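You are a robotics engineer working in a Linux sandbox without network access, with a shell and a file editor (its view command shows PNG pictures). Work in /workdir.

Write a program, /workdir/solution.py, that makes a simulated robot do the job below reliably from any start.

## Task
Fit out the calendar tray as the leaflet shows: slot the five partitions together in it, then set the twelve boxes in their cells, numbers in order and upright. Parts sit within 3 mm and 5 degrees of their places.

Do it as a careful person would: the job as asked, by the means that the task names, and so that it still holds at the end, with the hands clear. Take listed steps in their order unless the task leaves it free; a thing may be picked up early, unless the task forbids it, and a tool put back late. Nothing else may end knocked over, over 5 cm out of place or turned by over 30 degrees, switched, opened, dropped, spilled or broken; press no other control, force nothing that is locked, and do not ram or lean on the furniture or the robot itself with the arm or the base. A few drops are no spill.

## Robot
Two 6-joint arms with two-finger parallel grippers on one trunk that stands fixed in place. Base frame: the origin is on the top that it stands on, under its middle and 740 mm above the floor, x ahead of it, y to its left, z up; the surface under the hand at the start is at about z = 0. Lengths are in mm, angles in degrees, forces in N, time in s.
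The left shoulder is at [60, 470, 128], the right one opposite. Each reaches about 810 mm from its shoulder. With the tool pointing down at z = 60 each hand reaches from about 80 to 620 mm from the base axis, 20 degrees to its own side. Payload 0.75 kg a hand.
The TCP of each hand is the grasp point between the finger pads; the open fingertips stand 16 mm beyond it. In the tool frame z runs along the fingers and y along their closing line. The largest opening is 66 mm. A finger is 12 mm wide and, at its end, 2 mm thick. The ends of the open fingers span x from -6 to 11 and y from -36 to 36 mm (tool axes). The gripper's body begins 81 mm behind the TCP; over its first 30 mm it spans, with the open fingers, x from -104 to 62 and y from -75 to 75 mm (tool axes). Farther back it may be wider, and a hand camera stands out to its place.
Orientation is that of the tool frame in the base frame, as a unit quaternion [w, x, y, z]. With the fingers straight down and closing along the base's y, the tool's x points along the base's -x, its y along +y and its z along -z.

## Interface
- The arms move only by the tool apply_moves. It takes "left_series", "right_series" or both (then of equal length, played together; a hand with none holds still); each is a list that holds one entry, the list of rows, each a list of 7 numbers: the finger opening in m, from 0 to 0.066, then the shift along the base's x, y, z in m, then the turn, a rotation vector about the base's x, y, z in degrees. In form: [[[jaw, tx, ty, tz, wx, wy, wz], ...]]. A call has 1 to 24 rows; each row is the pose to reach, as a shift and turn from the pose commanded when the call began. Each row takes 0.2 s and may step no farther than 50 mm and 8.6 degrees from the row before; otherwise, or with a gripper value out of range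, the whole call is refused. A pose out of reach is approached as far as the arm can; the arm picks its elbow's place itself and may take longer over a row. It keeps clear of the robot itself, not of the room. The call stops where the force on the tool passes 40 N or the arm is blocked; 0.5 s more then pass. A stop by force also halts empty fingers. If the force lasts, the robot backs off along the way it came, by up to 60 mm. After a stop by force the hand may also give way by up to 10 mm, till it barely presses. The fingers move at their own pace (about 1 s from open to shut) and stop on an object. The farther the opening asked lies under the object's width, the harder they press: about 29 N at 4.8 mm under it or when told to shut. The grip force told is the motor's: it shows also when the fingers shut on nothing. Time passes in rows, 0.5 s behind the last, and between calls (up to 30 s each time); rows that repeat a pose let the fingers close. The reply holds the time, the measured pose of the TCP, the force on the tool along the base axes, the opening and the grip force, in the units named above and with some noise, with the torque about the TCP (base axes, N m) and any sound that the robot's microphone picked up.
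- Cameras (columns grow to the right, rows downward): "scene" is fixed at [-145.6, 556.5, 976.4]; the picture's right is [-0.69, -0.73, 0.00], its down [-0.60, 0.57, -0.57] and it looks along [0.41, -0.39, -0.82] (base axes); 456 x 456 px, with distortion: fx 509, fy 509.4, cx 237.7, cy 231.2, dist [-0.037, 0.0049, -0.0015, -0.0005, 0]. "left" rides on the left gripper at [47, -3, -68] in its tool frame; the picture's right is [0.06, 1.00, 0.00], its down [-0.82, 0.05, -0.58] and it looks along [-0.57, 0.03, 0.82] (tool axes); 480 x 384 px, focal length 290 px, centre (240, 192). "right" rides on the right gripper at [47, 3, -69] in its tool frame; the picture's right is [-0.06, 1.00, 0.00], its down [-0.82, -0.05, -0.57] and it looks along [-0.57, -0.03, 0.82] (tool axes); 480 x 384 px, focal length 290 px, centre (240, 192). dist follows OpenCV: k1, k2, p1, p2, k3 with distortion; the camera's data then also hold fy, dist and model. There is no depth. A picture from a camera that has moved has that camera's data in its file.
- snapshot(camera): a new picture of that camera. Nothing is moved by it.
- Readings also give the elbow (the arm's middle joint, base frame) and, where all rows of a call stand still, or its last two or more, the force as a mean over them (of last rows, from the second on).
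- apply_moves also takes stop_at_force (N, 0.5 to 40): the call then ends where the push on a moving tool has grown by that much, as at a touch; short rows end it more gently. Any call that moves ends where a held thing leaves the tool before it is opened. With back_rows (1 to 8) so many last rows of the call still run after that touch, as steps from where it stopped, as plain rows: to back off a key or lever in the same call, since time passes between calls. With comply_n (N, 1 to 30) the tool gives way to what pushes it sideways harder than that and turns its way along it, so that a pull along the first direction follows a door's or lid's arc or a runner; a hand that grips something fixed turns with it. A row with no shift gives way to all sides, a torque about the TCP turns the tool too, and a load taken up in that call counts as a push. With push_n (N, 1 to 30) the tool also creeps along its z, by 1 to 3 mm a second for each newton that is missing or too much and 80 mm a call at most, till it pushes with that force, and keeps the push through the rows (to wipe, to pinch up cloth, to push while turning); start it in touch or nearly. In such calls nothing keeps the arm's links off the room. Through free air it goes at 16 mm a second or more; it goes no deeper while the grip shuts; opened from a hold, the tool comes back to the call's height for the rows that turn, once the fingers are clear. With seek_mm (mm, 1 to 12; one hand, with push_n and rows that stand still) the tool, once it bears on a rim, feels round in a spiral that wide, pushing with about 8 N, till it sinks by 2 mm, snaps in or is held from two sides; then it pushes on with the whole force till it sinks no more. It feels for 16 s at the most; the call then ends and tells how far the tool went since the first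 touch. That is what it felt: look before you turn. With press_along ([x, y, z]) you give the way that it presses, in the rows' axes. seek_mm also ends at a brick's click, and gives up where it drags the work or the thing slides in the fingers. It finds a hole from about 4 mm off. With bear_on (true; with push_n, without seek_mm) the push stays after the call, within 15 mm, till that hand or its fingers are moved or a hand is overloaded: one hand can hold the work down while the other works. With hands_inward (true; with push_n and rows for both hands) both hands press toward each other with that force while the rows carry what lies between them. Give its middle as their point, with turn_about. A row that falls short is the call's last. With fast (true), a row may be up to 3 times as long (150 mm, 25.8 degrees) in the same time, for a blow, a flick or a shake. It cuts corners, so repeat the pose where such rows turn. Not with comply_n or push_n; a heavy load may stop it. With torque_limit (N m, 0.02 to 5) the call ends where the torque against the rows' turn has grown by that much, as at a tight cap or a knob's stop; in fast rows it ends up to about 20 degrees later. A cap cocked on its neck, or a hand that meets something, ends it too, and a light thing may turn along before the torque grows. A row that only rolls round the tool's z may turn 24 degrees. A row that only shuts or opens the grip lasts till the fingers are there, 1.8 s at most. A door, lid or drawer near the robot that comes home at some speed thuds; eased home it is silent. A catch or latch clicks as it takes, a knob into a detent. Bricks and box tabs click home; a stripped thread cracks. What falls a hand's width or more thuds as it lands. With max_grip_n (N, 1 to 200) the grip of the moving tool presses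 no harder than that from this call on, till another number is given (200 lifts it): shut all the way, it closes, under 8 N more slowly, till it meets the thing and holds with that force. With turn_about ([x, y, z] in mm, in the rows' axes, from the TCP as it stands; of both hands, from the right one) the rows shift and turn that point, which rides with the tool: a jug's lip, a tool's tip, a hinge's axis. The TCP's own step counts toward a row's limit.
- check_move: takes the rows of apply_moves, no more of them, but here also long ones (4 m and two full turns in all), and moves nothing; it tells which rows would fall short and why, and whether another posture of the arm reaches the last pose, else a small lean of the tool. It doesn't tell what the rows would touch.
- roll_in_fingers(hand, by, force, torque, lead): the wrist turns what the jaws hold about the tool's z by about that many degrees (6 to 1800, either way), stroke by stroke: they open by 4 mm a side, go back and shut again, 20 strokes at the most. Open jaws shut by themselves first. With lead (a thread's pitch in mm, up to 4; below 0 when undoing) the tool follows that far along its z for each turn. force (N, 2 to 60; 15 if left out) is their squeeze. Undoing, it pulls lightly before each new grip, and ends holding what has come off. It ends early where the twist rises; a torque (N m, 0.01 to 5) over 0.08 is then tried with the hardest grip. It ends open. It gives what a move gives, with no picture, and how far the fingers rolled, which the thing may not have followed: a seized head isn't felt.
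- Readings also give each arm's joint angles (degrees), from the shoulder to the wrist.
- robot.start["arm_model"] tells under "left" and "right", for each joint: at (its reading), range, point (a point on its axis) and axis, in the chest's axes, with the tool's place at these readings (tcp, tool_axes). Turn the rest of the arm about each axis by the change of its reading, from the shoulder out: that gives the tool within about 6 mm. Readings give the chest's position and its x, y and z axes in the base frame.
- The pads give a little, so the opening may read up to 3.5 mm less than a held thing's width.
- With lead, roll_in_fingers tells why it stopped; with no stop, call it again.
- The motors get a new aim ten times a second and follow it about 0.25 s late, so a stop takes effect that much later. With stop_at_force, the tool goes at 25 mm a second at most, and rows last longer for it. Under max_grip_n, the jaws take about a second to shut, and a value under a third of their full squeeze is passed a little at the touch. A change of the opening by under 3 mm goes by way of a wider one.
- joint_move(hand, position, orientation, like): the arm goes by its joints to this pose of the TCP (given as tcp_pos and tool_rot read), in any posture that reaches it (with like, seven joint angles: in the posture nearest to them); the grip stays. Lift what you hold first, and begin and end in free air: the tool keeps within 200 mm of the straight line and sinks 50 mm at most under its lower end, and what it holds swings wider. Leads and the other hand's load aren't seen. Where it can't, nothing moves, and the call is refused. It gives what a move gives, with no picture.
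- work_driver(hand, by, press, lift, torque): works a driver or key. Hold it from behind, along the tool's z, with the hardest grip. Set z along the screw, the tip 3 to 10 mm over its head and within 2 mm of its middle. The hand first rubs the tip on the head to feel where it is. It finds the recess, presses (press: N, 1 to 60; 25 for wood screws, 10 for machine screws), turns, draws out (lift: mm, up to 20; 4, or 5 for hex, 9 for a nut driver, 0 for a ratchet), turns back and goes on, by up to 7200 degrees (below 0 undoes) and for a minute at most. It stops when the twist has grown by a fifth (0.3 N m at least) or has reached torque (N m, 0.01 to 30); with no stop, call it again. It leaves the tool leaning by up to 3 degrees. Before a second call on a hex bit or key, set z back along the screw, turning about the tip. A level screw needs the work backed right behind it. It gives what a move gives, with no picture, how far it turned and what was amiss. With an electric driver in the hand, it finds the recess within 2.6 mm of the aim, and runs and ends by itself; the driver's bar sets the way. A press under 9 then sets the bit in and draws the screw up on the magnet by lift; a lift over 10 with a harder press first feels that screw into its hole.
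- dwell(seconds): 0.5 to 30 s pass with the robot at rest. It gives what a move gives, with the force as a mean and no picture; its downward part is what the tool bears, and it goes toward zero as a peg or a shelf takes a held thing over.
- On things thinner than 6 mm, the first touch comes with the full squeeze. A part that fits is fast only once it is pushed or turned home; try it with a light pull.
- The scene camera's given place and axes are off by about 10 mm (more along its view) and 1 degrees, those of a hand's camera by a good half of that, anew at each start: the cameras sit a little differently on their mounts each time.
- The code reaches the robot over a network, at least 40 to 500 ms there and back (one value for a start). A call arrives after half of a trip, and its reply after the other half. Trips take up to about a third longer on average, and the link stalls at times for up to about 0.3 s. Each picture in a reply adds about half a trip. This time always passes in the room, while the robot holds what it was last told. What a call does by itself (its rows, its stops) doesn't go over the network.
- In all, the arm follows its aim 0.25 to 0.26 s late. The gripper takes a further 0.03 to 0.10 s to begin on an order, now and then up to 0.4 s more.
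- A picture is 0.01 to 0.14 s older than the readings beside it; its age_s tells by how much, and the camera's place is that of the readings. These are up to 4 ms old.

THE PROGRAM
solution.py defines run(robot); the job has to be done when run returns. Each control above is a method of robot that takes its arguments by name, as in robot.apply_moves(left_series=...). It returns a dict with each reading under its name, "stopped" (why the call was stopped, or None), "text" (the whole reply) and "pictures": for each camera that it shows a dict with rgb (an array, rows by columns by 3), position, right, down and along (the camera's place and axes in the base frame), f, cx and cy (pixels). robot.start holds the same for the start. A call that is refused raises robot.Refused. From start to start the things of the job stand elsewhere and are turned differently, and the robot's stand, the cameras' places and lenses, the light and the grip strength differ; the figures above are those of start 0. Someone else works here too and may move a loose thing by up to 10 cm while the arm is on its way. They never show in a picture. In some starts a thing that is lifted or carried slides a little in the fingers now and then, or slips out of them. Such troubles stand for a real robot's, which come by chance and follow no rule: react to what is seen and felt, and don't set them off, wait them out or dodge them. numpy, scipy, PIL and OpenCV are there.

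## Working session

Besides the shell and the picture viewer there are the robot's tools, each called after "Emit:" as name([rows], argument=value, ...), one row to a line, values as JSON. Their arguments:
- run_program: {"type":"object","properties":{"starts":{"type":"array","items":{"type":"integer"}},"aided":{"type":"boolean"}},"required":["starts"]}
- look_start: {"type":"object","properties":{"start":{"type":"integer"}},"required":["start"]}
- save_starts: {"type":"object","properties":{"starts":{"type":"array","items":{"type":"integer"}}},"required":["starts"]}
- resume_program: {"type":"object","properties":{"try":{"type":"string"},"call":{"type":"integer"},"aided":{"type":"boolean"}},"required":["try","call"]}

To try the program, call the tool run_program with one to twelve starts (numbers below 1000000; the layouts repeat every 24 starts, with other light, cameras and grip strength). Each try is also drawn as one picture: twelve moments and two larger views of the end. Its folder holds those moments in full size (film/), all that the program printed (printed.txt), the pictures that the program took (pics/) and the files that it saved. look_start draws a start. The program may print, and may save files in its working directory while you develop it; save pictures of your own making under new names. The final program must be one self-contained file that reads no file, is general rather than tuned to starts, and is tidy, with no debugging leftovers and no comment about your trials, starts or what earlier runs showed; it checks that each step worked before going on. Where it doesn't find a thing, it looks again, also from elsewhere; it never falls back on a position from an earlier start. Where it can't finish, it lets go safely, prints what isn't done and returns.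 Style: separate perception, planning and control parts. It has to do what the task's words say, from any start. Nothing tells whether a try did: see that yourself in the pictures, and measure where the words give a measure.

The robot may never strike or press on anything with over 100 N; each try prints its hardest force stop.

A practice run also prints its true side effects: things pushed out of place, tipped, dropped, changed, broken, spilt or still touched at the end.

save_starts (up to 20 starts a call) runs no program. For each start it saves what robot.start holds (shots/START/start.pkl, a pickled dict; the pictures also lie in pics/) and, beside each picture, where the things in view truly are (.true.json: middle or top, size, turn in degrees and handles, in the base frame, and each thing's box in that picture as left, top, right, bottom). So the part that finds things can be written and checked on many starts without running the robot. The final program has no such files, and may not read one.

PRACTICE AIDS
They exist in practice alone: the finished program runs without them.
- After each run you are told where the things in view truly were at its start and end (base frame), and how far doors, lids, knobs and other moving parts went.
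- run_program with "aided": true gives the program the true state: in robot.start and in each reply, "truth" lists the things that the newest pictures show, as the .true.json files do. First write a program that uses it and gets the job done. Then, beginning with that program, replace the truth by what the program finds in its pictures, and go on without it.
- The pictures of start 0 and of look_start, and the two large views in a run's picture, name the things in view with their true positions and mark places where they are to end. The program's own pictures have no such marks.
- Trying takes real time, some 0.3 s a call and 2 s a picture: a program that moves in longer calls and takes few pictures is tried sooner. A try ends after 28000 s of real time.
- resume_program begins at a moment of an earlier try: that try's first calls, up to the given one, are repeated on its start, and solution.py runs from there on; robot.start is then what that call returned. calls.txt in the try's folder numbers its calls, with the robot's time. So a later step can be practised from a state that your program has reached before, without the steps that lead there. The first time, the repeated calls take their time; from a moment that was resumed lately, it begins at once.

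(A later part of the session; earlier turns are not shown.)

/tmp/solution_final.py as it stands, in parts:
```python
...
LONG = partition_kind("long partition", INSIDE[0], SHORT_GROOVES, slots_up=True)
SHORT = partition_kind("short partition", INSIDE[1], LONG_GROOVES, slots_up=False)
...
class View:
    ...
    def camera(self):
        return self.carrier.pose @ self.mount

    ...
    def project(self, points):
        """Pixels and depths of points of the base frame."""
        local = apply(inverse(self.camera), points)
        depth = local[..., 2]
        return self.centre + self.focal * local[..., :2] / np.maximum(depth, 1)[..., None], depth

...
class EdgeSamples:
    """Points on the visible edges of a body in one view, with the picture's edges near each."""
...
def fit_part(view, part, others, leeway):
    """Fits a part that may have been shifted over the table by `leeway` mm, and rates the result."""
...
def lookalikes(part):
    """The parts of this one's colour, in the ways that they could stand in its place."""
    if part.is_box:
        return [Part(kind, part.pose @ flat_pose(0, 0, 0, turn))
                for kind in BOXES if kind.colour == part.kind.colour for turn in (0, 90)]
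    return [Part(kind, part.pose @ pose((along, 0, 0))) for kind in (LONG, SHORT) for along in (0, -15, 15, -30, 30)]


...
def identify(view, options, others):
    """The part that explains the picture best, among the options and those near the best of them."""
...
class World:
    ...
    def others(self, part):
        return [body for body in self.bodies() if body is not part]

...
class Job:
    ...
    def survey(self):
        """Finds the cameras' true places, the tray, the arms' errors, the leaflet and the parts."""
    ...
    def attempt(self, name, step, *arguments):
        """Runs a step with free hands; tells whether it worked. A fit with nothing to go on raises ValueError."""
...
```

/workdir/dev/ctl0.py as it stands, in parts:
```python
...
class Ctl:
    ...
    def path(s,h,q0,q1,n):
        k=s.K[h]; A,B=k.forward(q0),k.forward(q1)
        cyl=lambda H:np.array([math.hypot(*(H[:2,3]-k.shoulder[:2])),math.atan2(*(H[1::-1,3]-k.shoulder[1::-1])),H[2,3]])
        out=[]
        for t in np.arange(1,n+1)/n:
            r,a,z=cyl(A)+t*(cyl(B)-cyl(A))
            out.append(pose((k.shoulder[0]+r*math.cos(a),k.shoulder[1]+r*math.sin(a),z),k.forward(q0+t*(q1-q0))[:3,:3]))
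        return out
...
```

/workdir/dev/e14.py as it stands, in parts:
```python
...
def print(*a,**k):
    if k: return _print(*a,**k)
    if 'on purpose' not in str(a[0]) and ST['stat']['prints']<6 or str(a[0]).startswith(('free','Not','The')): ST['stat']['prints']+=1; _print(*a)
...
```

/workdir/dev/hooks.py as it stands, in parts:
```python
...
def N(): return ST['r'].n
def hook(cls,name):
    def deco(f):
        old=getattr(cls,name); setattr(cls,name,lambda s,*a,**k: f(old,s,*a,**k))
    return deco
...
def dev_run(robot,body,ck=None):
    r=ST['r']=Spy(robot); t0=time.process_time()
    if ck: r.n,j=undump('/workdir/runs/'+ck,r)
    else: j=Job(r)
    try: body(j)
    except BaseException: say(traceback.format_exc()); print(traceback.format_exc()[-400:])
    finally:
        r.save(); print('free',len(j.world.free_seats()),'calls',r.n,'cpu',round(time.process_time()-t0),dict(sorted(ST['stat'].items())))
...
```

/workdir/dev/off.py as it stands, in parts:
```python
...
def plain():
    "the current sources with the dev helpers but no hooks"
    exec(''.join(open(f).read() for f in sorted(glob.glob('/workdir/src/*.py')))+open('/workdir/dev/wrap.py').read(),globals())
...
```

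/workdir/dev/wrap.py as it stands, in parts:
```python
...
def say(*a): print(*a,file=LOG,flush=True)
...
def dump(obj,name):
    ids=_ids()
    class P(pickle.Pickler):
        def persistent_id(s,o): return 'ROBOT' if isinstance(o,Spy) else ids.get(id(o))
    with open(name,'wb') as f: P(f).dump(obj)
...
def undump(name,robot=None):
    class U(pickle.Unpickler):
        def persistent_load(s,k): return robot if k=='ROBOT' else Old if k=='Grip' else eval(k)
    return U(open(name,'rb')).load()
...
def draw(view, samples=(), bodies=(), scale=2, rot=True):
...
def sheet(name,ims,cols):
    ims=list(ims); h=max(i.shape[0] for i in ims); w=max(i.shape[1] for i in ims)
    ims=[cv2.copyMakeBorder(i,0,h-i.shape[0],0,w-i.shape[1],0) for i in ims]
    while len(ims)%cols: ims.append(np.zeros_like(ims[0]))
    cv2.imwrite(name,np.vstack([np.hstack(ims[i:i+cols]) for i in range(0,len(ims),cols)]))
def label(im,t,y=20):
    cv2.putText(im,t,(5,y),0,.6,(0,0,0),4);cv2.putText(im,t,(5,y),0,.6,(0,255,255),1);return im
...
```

```bash
cd /workdir && python - <<'E'
import glob,cv2,numpy as np,os,re
ns=[162,164,167,169,171,173,213,251,255,258,260,262,264,267,269,271]
ims=[]
for n in ns:
    f=glob.glob(f'runs/037_start5029/pics/{n}_*.png')[0]
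    im=cv2.imread(f)[::-1,::-1].copy()
    cv2.putText(im,os.path.basename(f)[:-4],(5,22),0,.8,(0,255,255),2); ims.append(im)
cv2.imwrite('view/t5029.png',np.vstack([np.hstack(ims[i:i+4]) for i in range(0,16,4)]))
E
cat dev/wrap.py dev/off.py; cat src/c_fit.py
```

```text
# ---------------- dev wrapper ----------------
import pickle,time,sys,os,io,traceback
from collections import Counter
def wrapped(a): return (a+180)%360-180
np.set_printoptions(linewidth=200,suppress=True,precision=2)
LOG=open('dev.txt','w') if not globals().get('OFFLINE') else sys.stdout
def say(*a): print(*a,file=LOG,flush=True)
def _ids():
    G=globals(); d={id(v):k for k,v in G.items() if isinstance(v,type) and v.__module__==Frame.__module__}
    for k in ('LONG','SHORT','TRAY','LEAFLET'): d[id(G[k])]=k
    for k in ('BOXES','SEATS'):
        for i,v in enumerate(G[k]): d[id(v)]=f'{k}[{i}]'
    return d
def dump(obj,name):
    ids=_ids()
    class P(pickle.Pickler):
        def persistent_id(s,o): return 'ROBOT' if isinstance(o,Spy) else ids.get(id(o))
    with open(name,'wb') as f: P(f).dump(obj)
class Old:
    def __new__(c,*a): return object.__new__(c)
def undump(name,robot=None):
    class U(pickle.Unpickler):
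        def persistent_load(s,k): return robot if k=='ROBOT' else Old if k=='Grip' else eval(k)
    return U(open(name,'rb')).load()
class Spy:
    def __init__(s,robot,n=0): s.r=robot; s.start=robot.start; s.Refused=robot.Refused; s.log=[('start',{},robot.start)]; s.n=n; s.truth={}; s.last=robot.start
    def __getattr__(s,name):
        def call(**kw):
            s.n+=1; rep=getattr(s.r,name)(**kw); s.log.append((name,kw,rep))
            if 'time_s' in rep: s.last=rep
            if rep.get('truth'): s.truth=rep['truth']
            if rep.get('stopped'): say(f'   [{s.n}] STOPPED',rep['stopped'])
            t=rep.get('text','')
            for l in t.split('\n'):
                if l and not l.startswith(('time_s','left_','right_','chest','truth','left joints','right joints')) and name!='snapshot': say(f'   [{s.n}] text:',l[:200])
            return rep
        return call
    def save(s): pickle.dump(s.log,open('log.pkl','wb'))
def draw(view, samples=(), bodies=(), scale=2, rot=True):
    im=cv2.resize(view.rgb[:,:,::-1],None,fx=scale,fy=scale,interpolation=cv2.INTER_CUBIC)
    cov=cv2.resize(view.covered,None,fx=scale,fy=scale,interpolation=cv2.INTER_NEAREST)>0
    im[cov]=im[cov]//2+np.array([60,0,60],np.uint8)
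    P=lambda p:tuple(np.clip(np.rint(((np.asarray(p)+.5)*scale-.5)*16),-1e6,1e6).astype(int).tolist())
    for b in bodies:
        for s in b.shape:
            px,d=view.project(apply(b.pose,s.edges))
            for e,dd in zip(px,d):
                if dd.min()>10: cv2.line(im,P(e[0]),P(e[1]),(255,255,0),1,cv2.LINE_AA,4)
    for s in samples:
        if s.view is not view: continue
        px=view.project(apply(s.body.pose,s.points))[0]
        for p,m,c in zip(px,s.matched(),s.crease):
            cv2.circle(im,P(p),20,((255,255,0) if c else (0,255,0)) if m else ((255,0,255) if c else (0,0,255)),-1,cv2.LINE_AA,4)
    return np.ascontiguousarray(im[::-1,::-1]) if rot and im.shape[0]!=im.shape[1] else im
def sheet(name,ims,cols):
    ims=list(ims); h=max(i.shape[0] for i in ims); w=max(i.shape[1] for i in ims)
    ims=[cv2.copyMakeBorder(i,0,h-i.shape[0],0,w-i.shape[1],0) for i in ims]
    while len(ims)%cols: ims.append(np.zeros_like(ims[0]))
    cv2.imwrite(name,np.vstack([np.hstack(ims[i:i+cols]) for i in range(0,len(ims),cols)]))
def label(im,t,y=20):
    cv2.putText(im,t,(5,y),0,.6,(0,0,0),4);cv2.putText(im,t,(5,y),0,.6,(0,255,255),1);return im
Grips=namedtuple("Grips","hands costs")
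def renew(j):
    j.planner=Planner(j.arms,j.world); W=j.world
    if not hasattr(W,'last_seen'): W.last_seen={}
    j.scans_left={k:list(j.SCAN_TURNS) for k in KINDS}
    if not hasattr(W,'racks'): W.racks=[]
    for a in j.arms:
        if not hasattr(a,'width'): a.width=None
# offline replay: exec(open('dev/off.py').read()); load(run) defines the run's own code or the current one
import pickle,os,sys,glob
os.chdir('/workdir'); OFFLINE=True
class Done(Exception): pass
class Fake:
    class Refused(Exception): pass
    def __init__(s,run,first=1):
        s.L=pickle.load(open(f'/workdir/runs/{run}/log.pkl','rb')); s.i=first; s.start=s.L[first-1][2]
    def __getattr__(s,name):
        def call(**kw):
            if s.i>=len(s.L): raise Done
            n,k,rep=s.L[s.i]; s.i+=1
            assert n==name,(s.i,n,name); return rep
        return call
def plain():
    "the current sources with the dev helpers but no hooks"
    exec(''.join(open(f).read() for f in sorted(glob.glob('/workdir/src/*.py')))+open('/workdir/dev/wrap.py').read(),globals())
def view_at(L,i,j,opening=66):
    side=L[i][1]['camera']; a=[a for a in j.arms if a.side==side][0]
    pic=L[i][2]['pictures'][side]; a.read=camera_pose(pic)@inverse(a.given_mount); a.opening=opening; return j.world.view(a,pic)


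# =====================================================================================
# Perception: fitting solid models to the edges in pictures
# =====================================================================================

def colour_features(rgb):
    """Log brightness, red against blue, and green against both: differences ignore the light."""
    r, g, b = np.moveaxis(np.log(np.asarray(rgb, np.float32) + 12), -1, 0)
    return np.stack([(r + g + b) / 3, r - b, g - (r + b) / 2], axis=-1)


class Frame:
    """A pose that a fit may adjust; with a shape, a body that shows in pictures."""

    def __init__(self, placed, shape=None):
        self.pose = placed
        self.shape = shape


class View:
    """A picture, the frame that carries its camera, and the pixels that the robot covers."""

    def __init__(self, picture, carrier, mount, tint=0):
        self.picture, self.carrier, self.mount, self.tint = picture, carrier, mount, tint
        self.rgb = np.ascontiguousarray(picture["rgb"])
        self.focal, self.centre = picture["f"], np.array([picture["cx"], picture["cy"]]) - 0.5
        self.smooth = cv2.GaussianBlur(self.rgb.astype(np.float32), (0, 0), 0.6)
        self.covered = np.zeros(self.rgb.shape[:2], np.uint8)

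    @property
    def camera(self):
        return self.carrier.pose @ self.mount

    @cached_property
    def materials(self):
        """The likeliest material at each pixel."""
        features, misfits = colour_features(self.smooth) - self.tint, []
        for material in MATERIALS[:UNKNOWN]:
            vividness = np.abs(material - MATERIALS[GREY])[1:].max()
            tolerance = np.float32([0.35, 0.07 + 0.22 * vividness, 0.025 + 0.13 * vividness])
            misfits.append(np.square(features - material) @ tolerance ** -2 + 2 * np.log(tolerance).sum())
        return np.argmin(misfits, axis=0)

    def project(self, points):
        """Pixels and depths of points of the base frame."""
        local = apply(inverse(self.camera), points)
        depth = local[..., 2]
        return self.centre + self.focal * local[..., :2] / np.maximum(depth, 1)[..., None], depth

    def rays(self, pixels):
        """Directions through pixels, scaled to unit depth."""
        flat = (np.asarray(pixels, float) - self.centre) / self.focal
        return np.concatenate([flat, np.ones_like(flat[..., :1])], -1) @ self.camera[:3, :3].T

    def shows(self, pixels, border=2):
        height, width = self.covered.shape
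        u, v = np.moveaxis(np.rint(np.clip(pixels, -1, 9999)).astype(int), -1, 0)
        inside = (u >= border) & (u < width - border) & (v >= border) & (v < height - border)
        return inside & (self.covered[v.clip(0, height - 1), u.clip(0, width - 1)] == 0)

    def cover(self, placed, shape, margin):
        """Leaves out the pixels of these solids, and `margin` more around them."""
        for solid in shape:
            pixels, depth = self.project(apply(placed, solid.corners))
            if depth.max() > 1:
                hull = cv2.convexHull(np.rint(pixels.clip(-2e4, 2e4)).astype(np.int32))
                cv2.fillConvexPoly(self.covered, hull, 1)
                cv2.polylines(self.covered, [hull], True, 1, 2 * margin)

    def cover_fingers(self, opening):
        self.covered[:] = 0
        self.cover(self.carrier.pose, finger_shape(opening) + finger_mounts(opening), 4)

    def colours(self, pixels):
        """Interpolated colours at an array (rows, columns, 2) of pixels."""
        return cv2.remap(self.smooth, np.asarray(pixels, np.float32), None, cv2.INTER_LINEAR,
                         borderMode=cv2.BORDER_REPLICATE)


Hits = namedtuple("Hits", "depth material normal body")


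def cast_rays(view, pixels, bodies):
    """What the model holds at each pixel; the table where no body is."""
    origin, rays = view.camera[:3, 3], view.rays(pixels)
    hits = Hits(np.full(len(rays), 1e6), np.full(len(rays), WOOD),
                np.tile([0.0, 0.0, 1.0], (len(rays), 1)), np.full(len(rays), -1))
    for index, body in enumerate(bodies):
        start, turn = apply(inverse(body.pose), origin), body.pose[:3, :3]
        local = rays @ turn
        for solid in body.shape:
            corners, depth = view.project(apply(body.pose, solid.corners))
            if depth.max() < 1:
                continue
            near = np.arange(len(rays))
            if depth.min() > 1:
                (left, top), (right, bottom) = corners.min(0), corners.max(0)
                near = np.flatnonzero((pixels[:, 0] >= left) & (pixels[:, 0] <= right)
                                      & (pixels[:, 1] >= top) & (pixels[:, 1] <= bottom))
            if not len(near):
                continue
            slope = local[near] @ solid.normals.T
            slope[np.abs(slope) < 1e-9] = 1e-9
            crossing = (solid.offsets - solid.normals @ start) / slope
            entries = np.where(slope < 0, crossing, -np.inf)
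            entry, leave = entries.max(1), np.where(slope > 0, crossing, np.inf).min(1)
            struck = (entry > 0) & (entry < leave) & (entry < hits.depth[near])
            near = near[struck]
            hits.depth[near], hits.material[near], hits.body[near] = entry[struck], solid.material, index
            hits.normal[near] = solid.normals[entries[struck].argmax(1)] @ turn.T
    return hits


class EdgeSamples:
    """Points on the visible edges of a body in one view, with the picture's edges near each."""

    CANDIDATES = 4

    def __init__(self, view, body, scene, reach, spacing):
        self.view, self.body = view, body
        self._place_points(spacing)
        self._keep_visible(scene)
        self.found = np.zeros((len(self.points), self.CANDIDATES))
        self.quality = np.zeros_like(self.found)
        if len(self.points):
            self._search(reach)

    def _place_points(self, spacing):
        edges = np.concatenate([solid.edges for solid in self.body.shape])
        depth = self.view.project(apply(self.body.pose, edges))[1]
        lengths = np.linalg.norm(edges[:, 1] - edges[:, 0], axis=1)
        counts = (lengths * self.view.focal / np.maximum(depth.mean(1), 60) / spacing).astype(int)
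        self.edge = np.repeat(np.arange(len(edges)), counts)
        self.along = np.concatenate([(np.arange(count) + 0.5) / max(count, 1) for count in counts])
        direction = edges[self.edge, 1] - edges[self.edge, 0]
        self.points = edges[self.edge, 0] + direction * self.along[:, None]
        self.pixels, self.depth = self.view.project(apply(self.body.pose, self.points))
        tangent = self.view.project(apply(self.body.pose, self.points + unit(direction)))[0] - self.pixels
        self.normal = unit(tangent)[:, ::-1] * (1, -1)
        stretch = np.linalg.norm(tangent, axis=1)
        self.weight = np.minimum(1, stretch * self.depth / self.view.focal)
        from_end = np.minimum(self.along, 1 - self.along) * lengths[self.edge] * stretch
        self._keep((self.depth > 20) & (from_end > 1.5) & self.view.shows(self.pixels, 4))

    def _keep(self, chosen):
        for name in ("edge", "along", "points", "pixels", "depth", "normal", "weight"):
            setattr(self, name, getattr(self, name)[chosen])

    def _keep_visible(self, scene):
        count, offsets = len(self.points), np.array([-0.05, 0.05, -2.0, 2.0])
        probes = self.pixels + offsets[:, None, None] * self.normal
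        hits = cast_rays(self.view, probes.reshape(-1, 2), scene)
        depth, material, owner = (a.reshape(4, count) for a in (hits.depth, hits.material, hits.body))
        normal = hits.normal.reshape(4, count, 3)
        own = (owner[:2] == scene.index(self.body)) & (np.abs(depth[:2] - self.depth) < 1.0)
        visible = own.any(0) & (depth[:2].min(0) > self.depth - 1.0)
        crease = material[0] == material[1]
        folded = np.sum(normal[0] * normal[1], -1) < 0.8
        clean = (material[0] == material[2]) & (material[1] == material[3])
        clean &= ~crease | (np.sum(normal[:2] * normal[2:], -1).min(0) > 0.8)
        useful = ~crease | (folded & (material[0] != BLACK) & (material[0] != WOOD))
        chosen = visible & clean & useful & (material[:2] != UNKNOWN).all(0)
        self._keep(chosen)
        self.sides, self.upright = material[:2, chosen].T, np.abs(normal[:2, chosen, 2].T) < 0.5
        self.crease = crease[chosen]
        self.weight = self.weight * np.where(self.crease, 0.5, 1.0)

    def _misfit(self, step, expected):
        """How unlike the expected one a colour step is; wood may lie in a shadow."""
        tolerance = np.array([0.4, 0.13, 0.08]) + np.array([0.15, 0.3, 0.3]) * np.abs(expected)
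        misfit = ((step - expected) / tolerance) ** 2
        shaded = ((self.sides == WOOD) @ (1, -1))[:, None] * (step - expected)[..., 0] > 0
        return np.where(shaded, np.minimum(misfit[..., 0], 5), misfit[..., 0]) + misfit[..., 1:].sum(-1)

    def _search(self, reach):
        """Finds the colour steps across each edge and rates them by the materials expected."""
        offsets = np.arange(-reach - 2, reach + 3.0)
        line = self.pixels[:, None] + offsets[None, :, None] * self.normal[:, None]
        aside = self.normal[:, None, ::-1] * (1, -1)
        profile = sum(self.view.colours(line + k * aside) for k in (-1, 0, 1)) / 3
        features = colour_features(profile)
        step = features[:, 4:] - features[:, :-4]
        slope = np.linalg.norm(profile[:, 2:] - profile[:, :-2], axis=2)
        before, peak, after = slope[:, :-2], slope[:, 1:-1], slope[:, 2:]
        lit = MATERIALS[self.sides[:, 1]] - MATERIALS[self.sides[:, 0]]
        dim = lit + np.outer(self.upright @ (-1, 1), SHADE)
        fitting = np.minimum(self._misfit(step, lit[:, None]), self._misfit(step, dim[:, None]) + 2)
        shadow = np.sum((step / np.array([0.6, 0.13, 0.08])) ** 2, -1)
        odds = np.clip(np.minimum(shadow, 9) - fitting + 1, -30, 30) / 2
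        contrast = peak / (profile[:, 2:-2].mean(2) + 25)
        quality = np.clip((contrast - 0.03) / 0.12, 0, 1) / (1 + np.exp(-odds))
        quality *= (peak >= before) & (peak > after) & self.view.shows(line[:, 2:-2])
        place = offsets[2:-2] + 0.5 * (before - after) / np.minimum(before - 2 * peak + after, -1e-6)
        best = np.argsort(-quality, axis=1)[:, :self.CANDIDATES]
        self.quality = np.take_along_axis(quality, best, 1)
        self.found = np.where(self.quality > 0, np.take_along_axis(place, best, 1), 0)

    def gradients(self):
        """How far each point moves across its edge, in pixels per mm of the base frame."""
        view = self.view
        inward = -np.sum(self.normal * (self.pixels - view.centre), 1) / view.focal
        return np.c_[self.normal, inward] * (view.focal / self.depth)[:, None] @ view.camera[:3, :3].T

    def jacobian(self, frame):
        gradient = self.gradients() @ frame.pose[:3, :3]
        local = apply(inverse(frame.pose) @ self.body.pose, self.points)
        return np.c_[gradient, np.cross(local, gradient) * RAD]

    def matched(self, within=1.0):
        """For each point, whether a fitting edge lies where the model has it."""
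        return np.any((np.abs(self.found) < within) & (self.quality > 0.2), axis=1)


Prior = namedtuple("Prior", "frame expected covariance parent", defaults=[None])


class Fit:
    """Adjusts the frames that have priors till the chosen bodies' edges lie on the pictures'.

    `sights` lists (view, body, scene): the scene holds all bodies that may hide or back an edge.
    """

    PIXEL_NOISE = 0.9
    CLUTTER = 0.12

    def __init__(self, sights, priors):
        self.sights, self.priors = sights, priors
        self.frames = list(dict.fromkeys(prior.frame for prior in priors))
        self.samples, self.covariance = [], None

    def _slot(self, frame):
        start = 6 * self.frames.index(frame)
        return slice(start, start + 6)

    def _prior_system(self):
        size = 6 * len(self.frames)
        stiffness, pull = np.zeros((size, size)), np.zeros(size)
        for frame, expected, covariance, parent in self.priors:
            relative = frame.pose if parent is None else inverse(parent.pose) @ frame.pose
            jacobian = np.zeros((6, size))
            jacobian[:, self._slot(frame)] = np.eye(6)
            if parent in self.frames:
                jacobian[:, self._slot(parent)] = -step_transfer(relative)
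            weighted = jacobian.T @ np.linalg.inv(covariance)
            stiffness += weighted @ jacobian
            pull -= weighted @ step_between(expected, relative)
        return stiffness, pull

    def _measure(self, reach, spacing):
        self.samples = [EdgeSamples(*sight, reach, spacing) for sight in self.sights]
        jacobians = []
        for samples in self.samples:
            rows = np.zeros((len(samples.points), 6 * len(self.frames)))
            for frame, sign in ((samples.body, 1), (samples.view.carrier, -1)):
                if frame in self.frames:
                    rows[:, self._slot(frame)] += sign * samples.jacobian(frame)
            jacobians.append(rows)
        self._jacobian = np.concatenate(jacobians)
        self._found, self._quality, self._weight = (
            np.concatenate([getattr(samples, name) for samples in self.samples])
            for name in ("found", "quality", "weight"))
        self._stiffness, self._pull = self._prior_system()

    def _support(self, step, blur):
        misses = self._found - (self._jacobian @ step)[:, None]
        return self._quality * np.exp(-0.5 * (misses / blur) ** 2)

    def _descend(self, step, blurs):
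        for blur in blurs:
            support = self._support(step, blur)
            share = support / (support.sum(1, keepdims=True) + self.CLUTTER)
            share *= self._weight[:, None] / max(blur, self.PIXEL_NOISE) ** 2
            system = self._stiffness + self._jacobian.T @ (self._jacobian * share.sum(1)[:, None])
            step = np.linalg.solve(system, self._pull + self._jacobian.T @ (share * self._found).sum(1))
        self.covariance = np.linalg.inv(system)
        return step

    def _merit(self, step):
        evidence = self._weight @ np.log1p(self._support(step, 1.0).max(1) / self.CLUTTER)
        return 0.5 * evidence - 0.5 * step @ self._stiffness @ step + self._pull @ step

    def _best_guesses(self, reach, blur, count=2500, kept=10):
        """The steps drawn from the priors under which most edges find a partner."""
        covariance = np.linalg.inv(self._stiffness)
        draws = np.random.default_rng(0).standard_normal((count, len(covariance)))
        draws[0] = 0
        steps = covariance @ self._pull + draws @ np.linalg.cholesky(covariance).T
        rows = np.arange(len(self._found))[::max(1, len(self._found) // 400)]
        grid = np.arange(-reach - 8, reach + 9.0)
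        table = (self._quality[rows, :, None]
                 * np.exp(-0.5 * ((self._found[rows, :, None] - grid) / blur) ** 2)).max(1)
        moved = np.rint(steps @ self._jacobian[rows].T - grid[0]).astype(int).clip(0, len(grid) - 1)
        scores = table[np.arange(len(rows)), moved] @ self._weight[rows]
        return steps[np.argsort(-scores)[:kept]]

    def _move(self, step):
        for frame in self.frames:
            frame.pose = nudged(frame.pose, step[self._slot(frame)])

    def run(self, reach):
        """`reach`: how many pixels the model may be off at the start."""
        rest = np.zeros(6 * len(self.frames))
        while reach > 4:
            self._measure(int(reach), 7)
            blur = max(1.5, reach / 8)
            blurs = np.geomspace(blur, 1, 7)
            guesses = [rest, *self._best_guesses(int(reach), blur)]
            self._move(max((self._descend(guess, blurs) for guess in guesses), key=self._merit))
            reach /= 3.5
        for blurs in ((1.5, 1.2, 1, 0.8, 0.8), (0.8, 0.6, 0.6, 0.6)):
            self._measure(4, 4)
            step = self._descend(rest, blurs)
            self._move(step)
        first = 0
        for samples in self.samples:
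            last = first + len(samples.points)
            samples.found = samples.found - (self._jacobian[first:last] @ step)[:, None]
            first = last
        return self

    def agreement(self, body, view=None):
        """The share of a body's outline that the pictures confirm, and that outline's size."""
        chosen = [s for s in self.samples if s.body is body and view in (None, s.view)]
        total = sum(s.weight @ ~s.crease for s in chosen)
        return sum(s.weight @ (s.matched() & ~s.crease) for s in chosen) / max(total, 1), total

    def confirms(self, part, tray):
        """Whether the views bear out a part on the whole, and each of them it and the tray, as far as it shows them."""
        ratings = [self.agreement(body, view) for view, body, _ in self.sights if body in (part, tray)]
        return self.agreement(part)[0] > 0.6 and all(share > 0.42 or outline < 30 for share, outline in ratings)

    def spread_of(self, frame):
        """The covariance of a frame's pose."""
        return self.covariance[self._slot(frame), self._slot(frame)]
```

View /workdir/view/t5029.png

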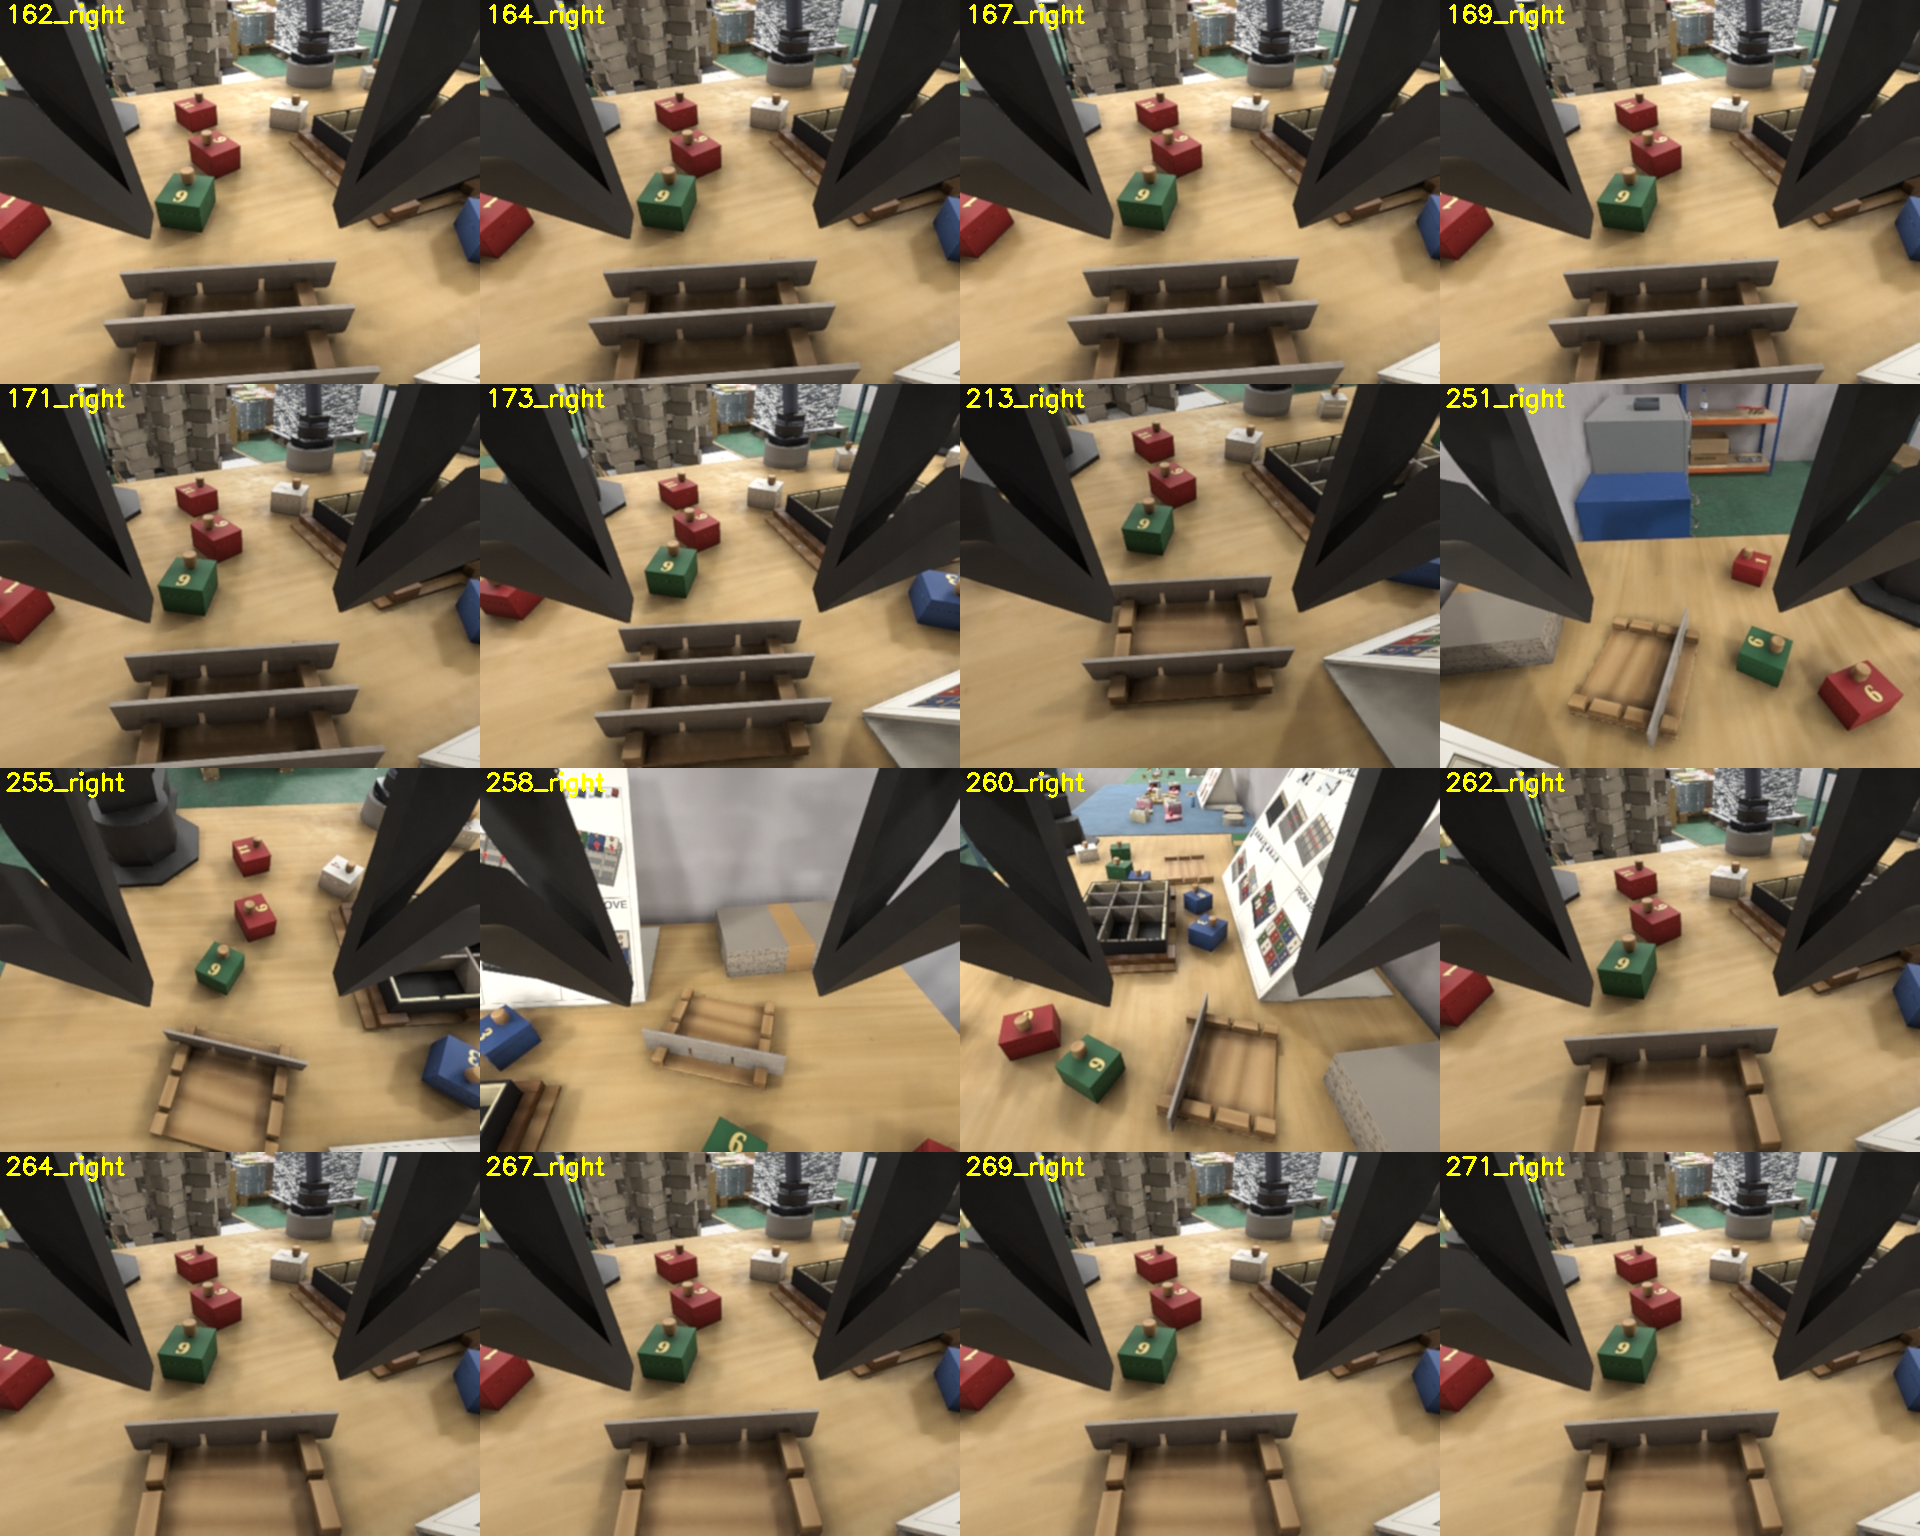

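```bash
cd /workdir && cat > dev/job2.py <<'E'
@hook(World,'recognise')
def _(old,s,v,p):
    best=fit_part(v,identify(v,lookalikes(p),s.others(p)),s.others(p),leeway=2)
    say(f'  [{N()}] LOOK',p.kind.name,'best',best.kind.name,round(best.agreement,2),round(best.merit))
    if not p.is_box: dump((N(),s,v,p),f'look{N()}.pkl')
    return old(s,v,p)
def body(j):
    j.survey()
    for k in (LONG,LONG,SHORT,SHORT,SHORT): j.attempt(k.name,j.fill,k)
def run(robot): dev_run(robot,body)
E
dev/mk.sh dev/hooks.py dev/job2.py; sed -n 1,200p src/g_planning.py | grep -n "def viewpoint" -A32
```

```text
(no output)
```

Emit:
run_program(starts=[5029], aided=true)

```text
start 5029: the program ran to its end; ended at 615 s after 248 calls; force stops 0; side effects: none; picture: runs/038_start5029/film.png
truly, at the start (base frame, mm): long partition middle [427.0, 233.0, 21.0], turned -85.0 degrees; long partition middle [463.0, 236.0, 21.0], turned -85.0 degrees; short partition middle [437.0, -326.0, 21.0], turned -106.0 degrees; short partition middle [472.0, -336.0, 21.0], turned -106.0 degrees; short partition middle [506.0, -346.0, 21.0], turned -106.0 degrees; number one box middle [305.0, -503.0, 26.0], turned -122.0 degrees; number two box middle [260.0, 346.0, 26.0], turned -174.0 degrees; number three box middle [475.0, -88.0, 26.0], turned -127.0 degrees; number four box middle [178.0, -142.0, 26.0], turned -45.0 degrees; number five box middle [77.0, 106.0, 26.0], turned 66.0 degrees; number six box middle [252.0, -286.0, 26.0], turned -163.0 degrees; number seven box middle [279.0, 208.0, 26.0], turned 161.0 degrees; number eight box middle [465.0, 30.0, 26.0], turned 37.0 degrees; number nine box middle [333.0, -337.0, 26.0], turned 58.0 degrees; number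 ten box middle [165.0, 342.0, 26.0], turned -156.0 degrees; number eleven box middle [119.0, -279.0, 26.0], turned 16.0 degrees
truly, at the end (base frame, mm): long partition middle [300.0, -30.0, 26.0], turned 90.0 degrees; long partition middle [348.0, -30.0, 26.0], turned 90.0 degrees; short partition middle [437.0, -326.0, 21.0], turned -107.0 degrees; short partition middle [324.0, 29.0, 26.0], turned -180.0 degrees; short partition middle [324.0, -30.0, 26.0], turned -180.0 degrees; number one box middle [305.0, -503.0, 26.0], turned -122.0 degrees; number two box middle [260.0, 346.0, 26.0], turned -174.0 degrees; number three box middle [475.0, -88.0, 26.0], turned -127.0 degrees; number four box middle [178.0, -142.0, 26.0], turned -45.0 degrees; number five box middle [77.0, 106.0, 26.0], turned 66.0 degrees; number six box middle [252.0, -286.0, 26.0], turned -163.0 degrees; number seven box middle [279.0, 208.0, 26.0], turned 161.0 degrees; number eight box middle [465.0, 30.0, 26.0], turned 37.0 degrees; number nine box middle [333.0, -337.0, 26.0], turned 58.0 degrees; number ten box middle [165.0, 342.0, 26.0], turned -156.0 degrees; number eleven box middle [119.0, -279.0, 26.0], turned 16.0 degrees
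short partition: it isn't to be seen
free 13 calls 248 cpu 42 {'P0+': 3, 'P0-': 1, 'P1+': 1, 'notthere': 9, 'search': 3}
```

```bash
cd /workdir && wc -l solution.py /tmp/solution_final.py && ls runs/038_start5029 && grep -E "LOOK|recognise|update|SEARCH|TROUBLE|==" runs/038_start5029/dev.txt | cut -c1-220; grep -n "def viewpoint" -A32 src/g_planning.py
```

```text
  2373 solution.py
  2185 /tmp/solution_final.py
  4558 total
127recognise.png
129recognise.png
131recognise.png
133recognise.png
216recognise.png
218recognise.png
232recognise.png
246recognise.png
248recognise.png
calls.txt
ck0.pkl
ck1.pkl
ck2.pkl
ck3.pkl
ck_survey.pkl
dev.txt
film
film.png
log.pkl
look127.pkl
look129.pkl
look131.pkl
look133.pkl
look135.pkl
look170.pkl
look216.pkl
look218.pkl
look232.pkl
look246.pkl
look248.pkl
look49.pkl
look82.pkl
pics
printed.txt
solution.py
  [46] update: gone [] new [('box 12', 341, 135, 177, 1.0), ('box 10', 170, 342, -156, 0.97), ('box 2', 262, 346, -174, 1.0), ('box 7', 283, 208, 162, 1.0), ('box 1', 312, -502, -122, 1.0), ('long partition', 431, 234, 9
  [49] LOOK long partition best long partition 0.9 1918
  [49] recognise long partition -> long partition True [-0.07  0.94  0.8   1.44 -0.08 -0.05]
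== [49] long partition left from [430.23 233.61] 95 to [306.67 -29.77] seat grip [-4.52  0.   23.34] w 3.0 lean 10 tilt 1 -> 0
  [82] LOOK long partition best long partition 0.93 2374
  [82] recognise long partition -> long partition True [-0.08 -0.72  0.38  0.61  0.09 -0.2 ]
== [82] long partition left from [467.64 237.03] 95 to [353.67 -29.65] seat grip [-5.23  0.   22.92] w 3.0 lean 15 tilt 0 -> 0
  [127] LOOK short partition best short partition 0.57 727
  [127] update: gone ['short partition'] new [('short partition', 442, -326, 73, 0.57)]
  [127] recognise short partition -> short partition False [0. 0. 0. 0. 0. 0.]
  [129] LOOK short partition best short partition 0.54 720
  [129] update: gone ['short partition'] new [('short partition', 443, -325, 73, 0.55)]
  [129] recognise short partition -> short partition False [0. 0. 0. 0. 0. 0.]
  [131] LOOK short partition best short partition 0.57 767
  [131] update: gone ['short partition'] new [('short partition', 442, -326, 74, 0.57)]
  [131] recognise short partition -> short partition False [0. 0. 0. 0. 0. 0.]
  [133] LOOK short partition best short partition 0.56 728
  [133] update: gone ['short partition'] new []
  [133] recognise short partition -> short partition False [0. 0. 0. 0. 0. 0.]
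  [135] LOOK short partition best short partition 0.88 1696
  [135] recognise short partition -> short partition True [0.2  0.24 0.72 0.98 0.18 0.14]
== [135] short partition right from [ 476.89 -335.27] 74 to [330.02  29.29] seat grip [-4.52  0.   23.34] w 3.0 lean 10 tilt 1 -> 0
  [170] LOOK short partition best short partition 0.77 1115
  [170] recognise short partition -> short partition True [-1.09  0.41 -0.28 -0.1   0.04 -0.  ]
== [170] short partition right from [ 511.56 -345.65] 74 to [330.17 -29.71] seat grip [-3.77  0.   23.7 ] w 3.0 lean 5 tilt 0 -> 0
  [201] SEARCH short partition [ 442.3  -325.78   30.  ]
  [214] update: gone [] new [('short partition', 442, -326, 74, 0.78)]
  [216] LOOK short partition best short partition 0.56 778
  [216] update: gone ['short partition'] new [('short partition', 442, -325, 73, 0.56)]
  [216] recognise short partition -> short partition False [0. 0. 0. 0. 0. 0.]
  [218] LOOK short partition best short partition 0.54 702
  [218] update: gone ['short partition'] new []
  [218] recognise short partition -> short partition False [0. 0. 0. 0. 0. 0.]
  [218] SEARCH short partition [ 441.81 -325.32   30.  ]
  [230] update: gone [] new [('short partition', 442, -326, 74, 0.8)]
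  [232] LOOK short partition best short partition 0.52 644
  [232] update: gone ['short partition'] new []
  [232] recognise short partition -> short partition False [0. 0. 0. 0. 0. 0.]
  [232] SEARCH short partition [ 442.02 -326.17   30.  ]
  [244] update: gone [] new [('short partition', 442, -326, 73, 0.77)]
  [246] LOOK short partition best short partition 0.55 758
  [246] update: gone ['short partition'] new [('short partition', 442, -326, 73, 0.55)]
  [246] recognise short partition -> short partition False [0. 0. 0. 0. 0. 0.]
  [248] LOOK short partition best short partition 0.56 757
  [248] update: gone ['short partition'] new [('short partition', 442, -325, 73, 0.56)]
  [248] recognise short partition -> short partition False [0. 0. 0. 0. 0. 0.]
[248] TROUBLE short partition it isn't to be seen
309:    def viewpoint(self, arm, point, options, hands=()):
310-        """The first of the options (bearing, slope, distance) from which an open hand can look at a point."""
311-        obstacles, fingers = self._obstacles(arm, hands=hands), edge_points(finger_shape(WIDEST), 12)
312-        for bearing, slope, distance in options:
313-            turn = hand_pose(0, 0, 0, bearing, 72 - slope)[:3, :3]
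314-            camera = point - distance * rotation((0, 0, bearing)) @ rotation((0, slope, 0))[:, 0]
315-            hand = pose(camera - turn @ arm.mount[:3, 3], turn)
316-            if (self._slack(arm, hand) > 8 and self.aloft(arm, hand)[2, 3] == hand[2, 3]
317-                    and self._room(arm, hand, fingers, obstacles) > 25):
318-                yield hand
```

```bash
cd /workdir && cp /tmp/solution_final.py solution.py && cat > dev/t52.py <<'E'
exec(open('/workdir/dev/off.py').read()); plain()
ims=[]
for n in (127,216,170,135):
    _,W,v,p=undump(f'runs/038_start5029/look{n}.pkl')
    q=fit_part(v,identify(v,lookalikes(p),W.others(p)),W.others(p),leeway=2)
    S=EdgeSamples(v,q,[q,*W.others(p)],4,4)
    im=draw(v,[S],(),scale=4)
    px=v.project(q.middle)[0]; c=((np.array([480,384])-px)*4).astype(int)
    im=im[max(0,c[1]-180):c[1]+180,max(0,c[0]-480):c[0]+480]
    ims.append(label(im.copy(),f'{n} {q.agreement:.2f}'))
    print(n,q.agreement,v.camera[:3,3])
sheet('view/t52.png',ims,2)
E
python dev/t52.py; grep -n "MATERIALS\b\|SHADE\|def partition_shape" -A7 src/b_models.py | head -90
```

```text
127 0.5679094951183467 [ 569.8  -361.18  208.48]
216 0.5578184712336391 [ 569.13 -362.22  207.92]
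170 0.7705560395591683 [ 605.43 -371.25  231.85]
135 0.877441814888242 [ 600.5  -371.42  224.74]
8:MATERIALS = np.array([(5.03, 0.56, 0.09), (4.00, 0.05, -0.01), (5.05, 0.35, 0.08), (4.85, 0.22, 0.01),
9-                      (4.40, 0.98, -0.43), (4.35, -0.02, 0.36), (4.50, -0.50, -0.06), (5.30, 0.13, 0.02),
10-                      (4.80, 0.30, 0.00)], np.float32)
11:SHADE = np.array([-0.9, 0.25, 0.05])  # What an upright face gains where only the table lights it.
12:WOOD, BLACK, CREAM, GREY, RED, GREEN, BLUE, WHITE, UNKNOWN = range(len(MATERIALS))
13-
14-# The tray's frame lies on the table under its middle: x along the rows, y toward the first row.
15-FLOOR, NEST = 10.0, 18.5
16-CARD, CARD_HEIGHT = 3.0, 32.0
17-RIM = FLOOR + CARD_HEIGHT + 1.6
18-INSIDE = np.array([213.0, 150.0])
19-SLOT, LEAD_IN = 3.9, (1.9, 3.0)
```

View /workdir/view/t52.png

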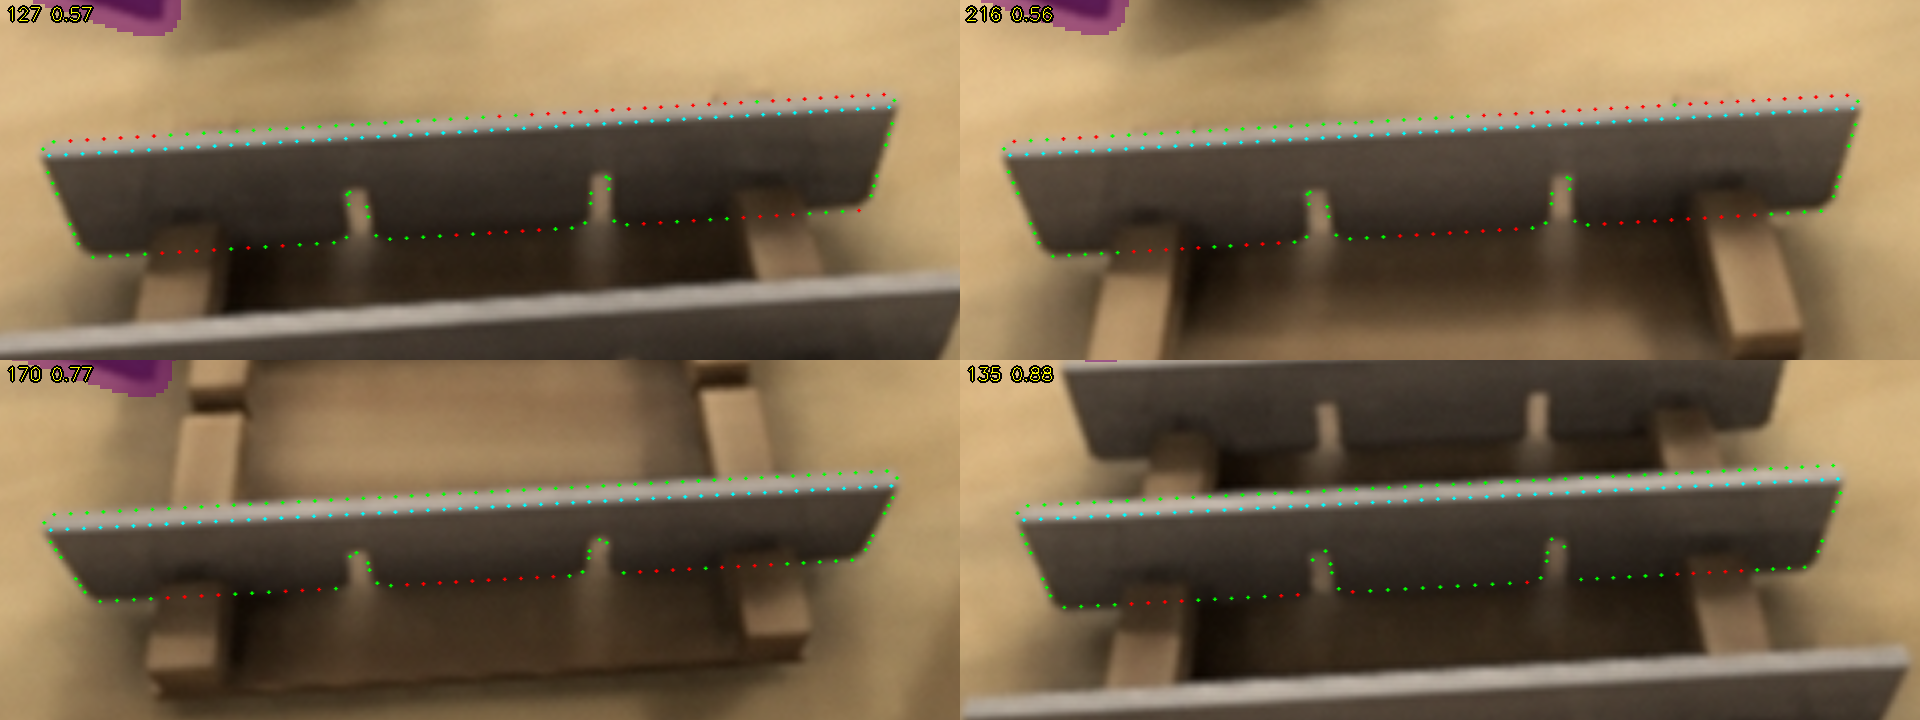

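```bash
cd /workdir && cat > dev/t53.py <<'E'
import glob,cv2,numpy as np,os
def blur(f):
    g=cv2.imread(f).astype(np.float32).mean(2)
    def grad(s):
        a=cv2.GaussianBlur(g,(0,0),s); return np.hypot(cv2.Sobel(a,-1,1,0),cv2.Sobel(a,-1,0,1))/8
    g1,g2=grad(0.6),grad(2.0)
    m=(g2>np.percentile(g2,97))&(g2>=cv2.dilate(g2,np.ones((1,3))))
    r=np.percentile(cv2.dilate(g1,np.ones((3,3)))[m]/g2[m],70)
    return np.sqrt(max((4-r*r*.36)/(r*r-1),0))
out={}
for d in sorted(glob.glob('runs/0[23]*_start*')):
    s=d.split('start')[1]
    for side in ('left','right'):
        fs=sorted(glob.glob(d+f'/pics/*_{side}.png'))[:6]
        if len(fs)>=6 and (s,side) not in out: out[s,side]=np.median([blur(f) for f in fs])
v=np.array(list(out.values())); print(len(v),np.round(np.percentile(v,[0,10,25,50,75,90,95,100]),2))
print([(k,round(float(x),2)) for k,x in sorted(out.items(),key=lambda kv:-kv[1])[:16]]); print(out['5029','right'],out['5029','left'])
E
python dev/t53.py; ls runs | grep -c .; for d in runs/0[23]*; do [ -f $d/log.pkl ] && echo -n "$(basename $d) "; done; nproc; free -g | head -2
```

```text
168 [0.19 0.34 0.42 0.5  0.61 0.74 0.83 0.93]
[(('323', 'right'), 0.93), (('5027', 'left'), 0.91), (('322', 'right'), 0.89), (('65', 'right'), 0.88), (('24', 'right'), 0.86), (('34', 'right'), 0.86), (('202', 'right'), 0.84), (('5029', 'right'), 0.83), (('204', 'left'), 0.83), (('300', 'right'), 0.82), (('105', 'right'), 0.81), (('5037', 'right'), 0.81), (('5035', 'right'), 0.81), (('303', 'right'), 0.8), (('35', 'right'), 0.77), (('5026', 'left'), 0.75)]
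0.83368766 0.46178114
159
020_start24 020_start32 020_start34 020_start35 020_start37 020_start39 020_start41 020_start42 020_start44 020_start46 021_start56 021_start58 021_start61 021_start63 021_start65 021_start68 022_start100 022_start101 022_start102 022_start103 022_start104 022_start105 022_start106 022_start107 022_start108 022_start109 022_start110 022_start111 023_start107 024_start106 025_start104 026_start104 027_start106 028_start200 028_start201 028_start202 028_start203 029_start200 029_start201 029_start202 029_start203 030_start204 030_start205 030_start206 030_start207 031_start204 033_start306 033_start308 033_start309 034_start202 034_start207 034_start300 034_start302 034_start304 034_start307 034_start308 034_start309 035_start312 035_start313 035_start314 035_start315 035_start316 035_start317 035_start318 035_start319 035_start320 035_start321 035_start322 035_start323 038_start5029 2
               total        used        free      shared  buff/cache   available
Mem:               3           0           3           0           0           3
```

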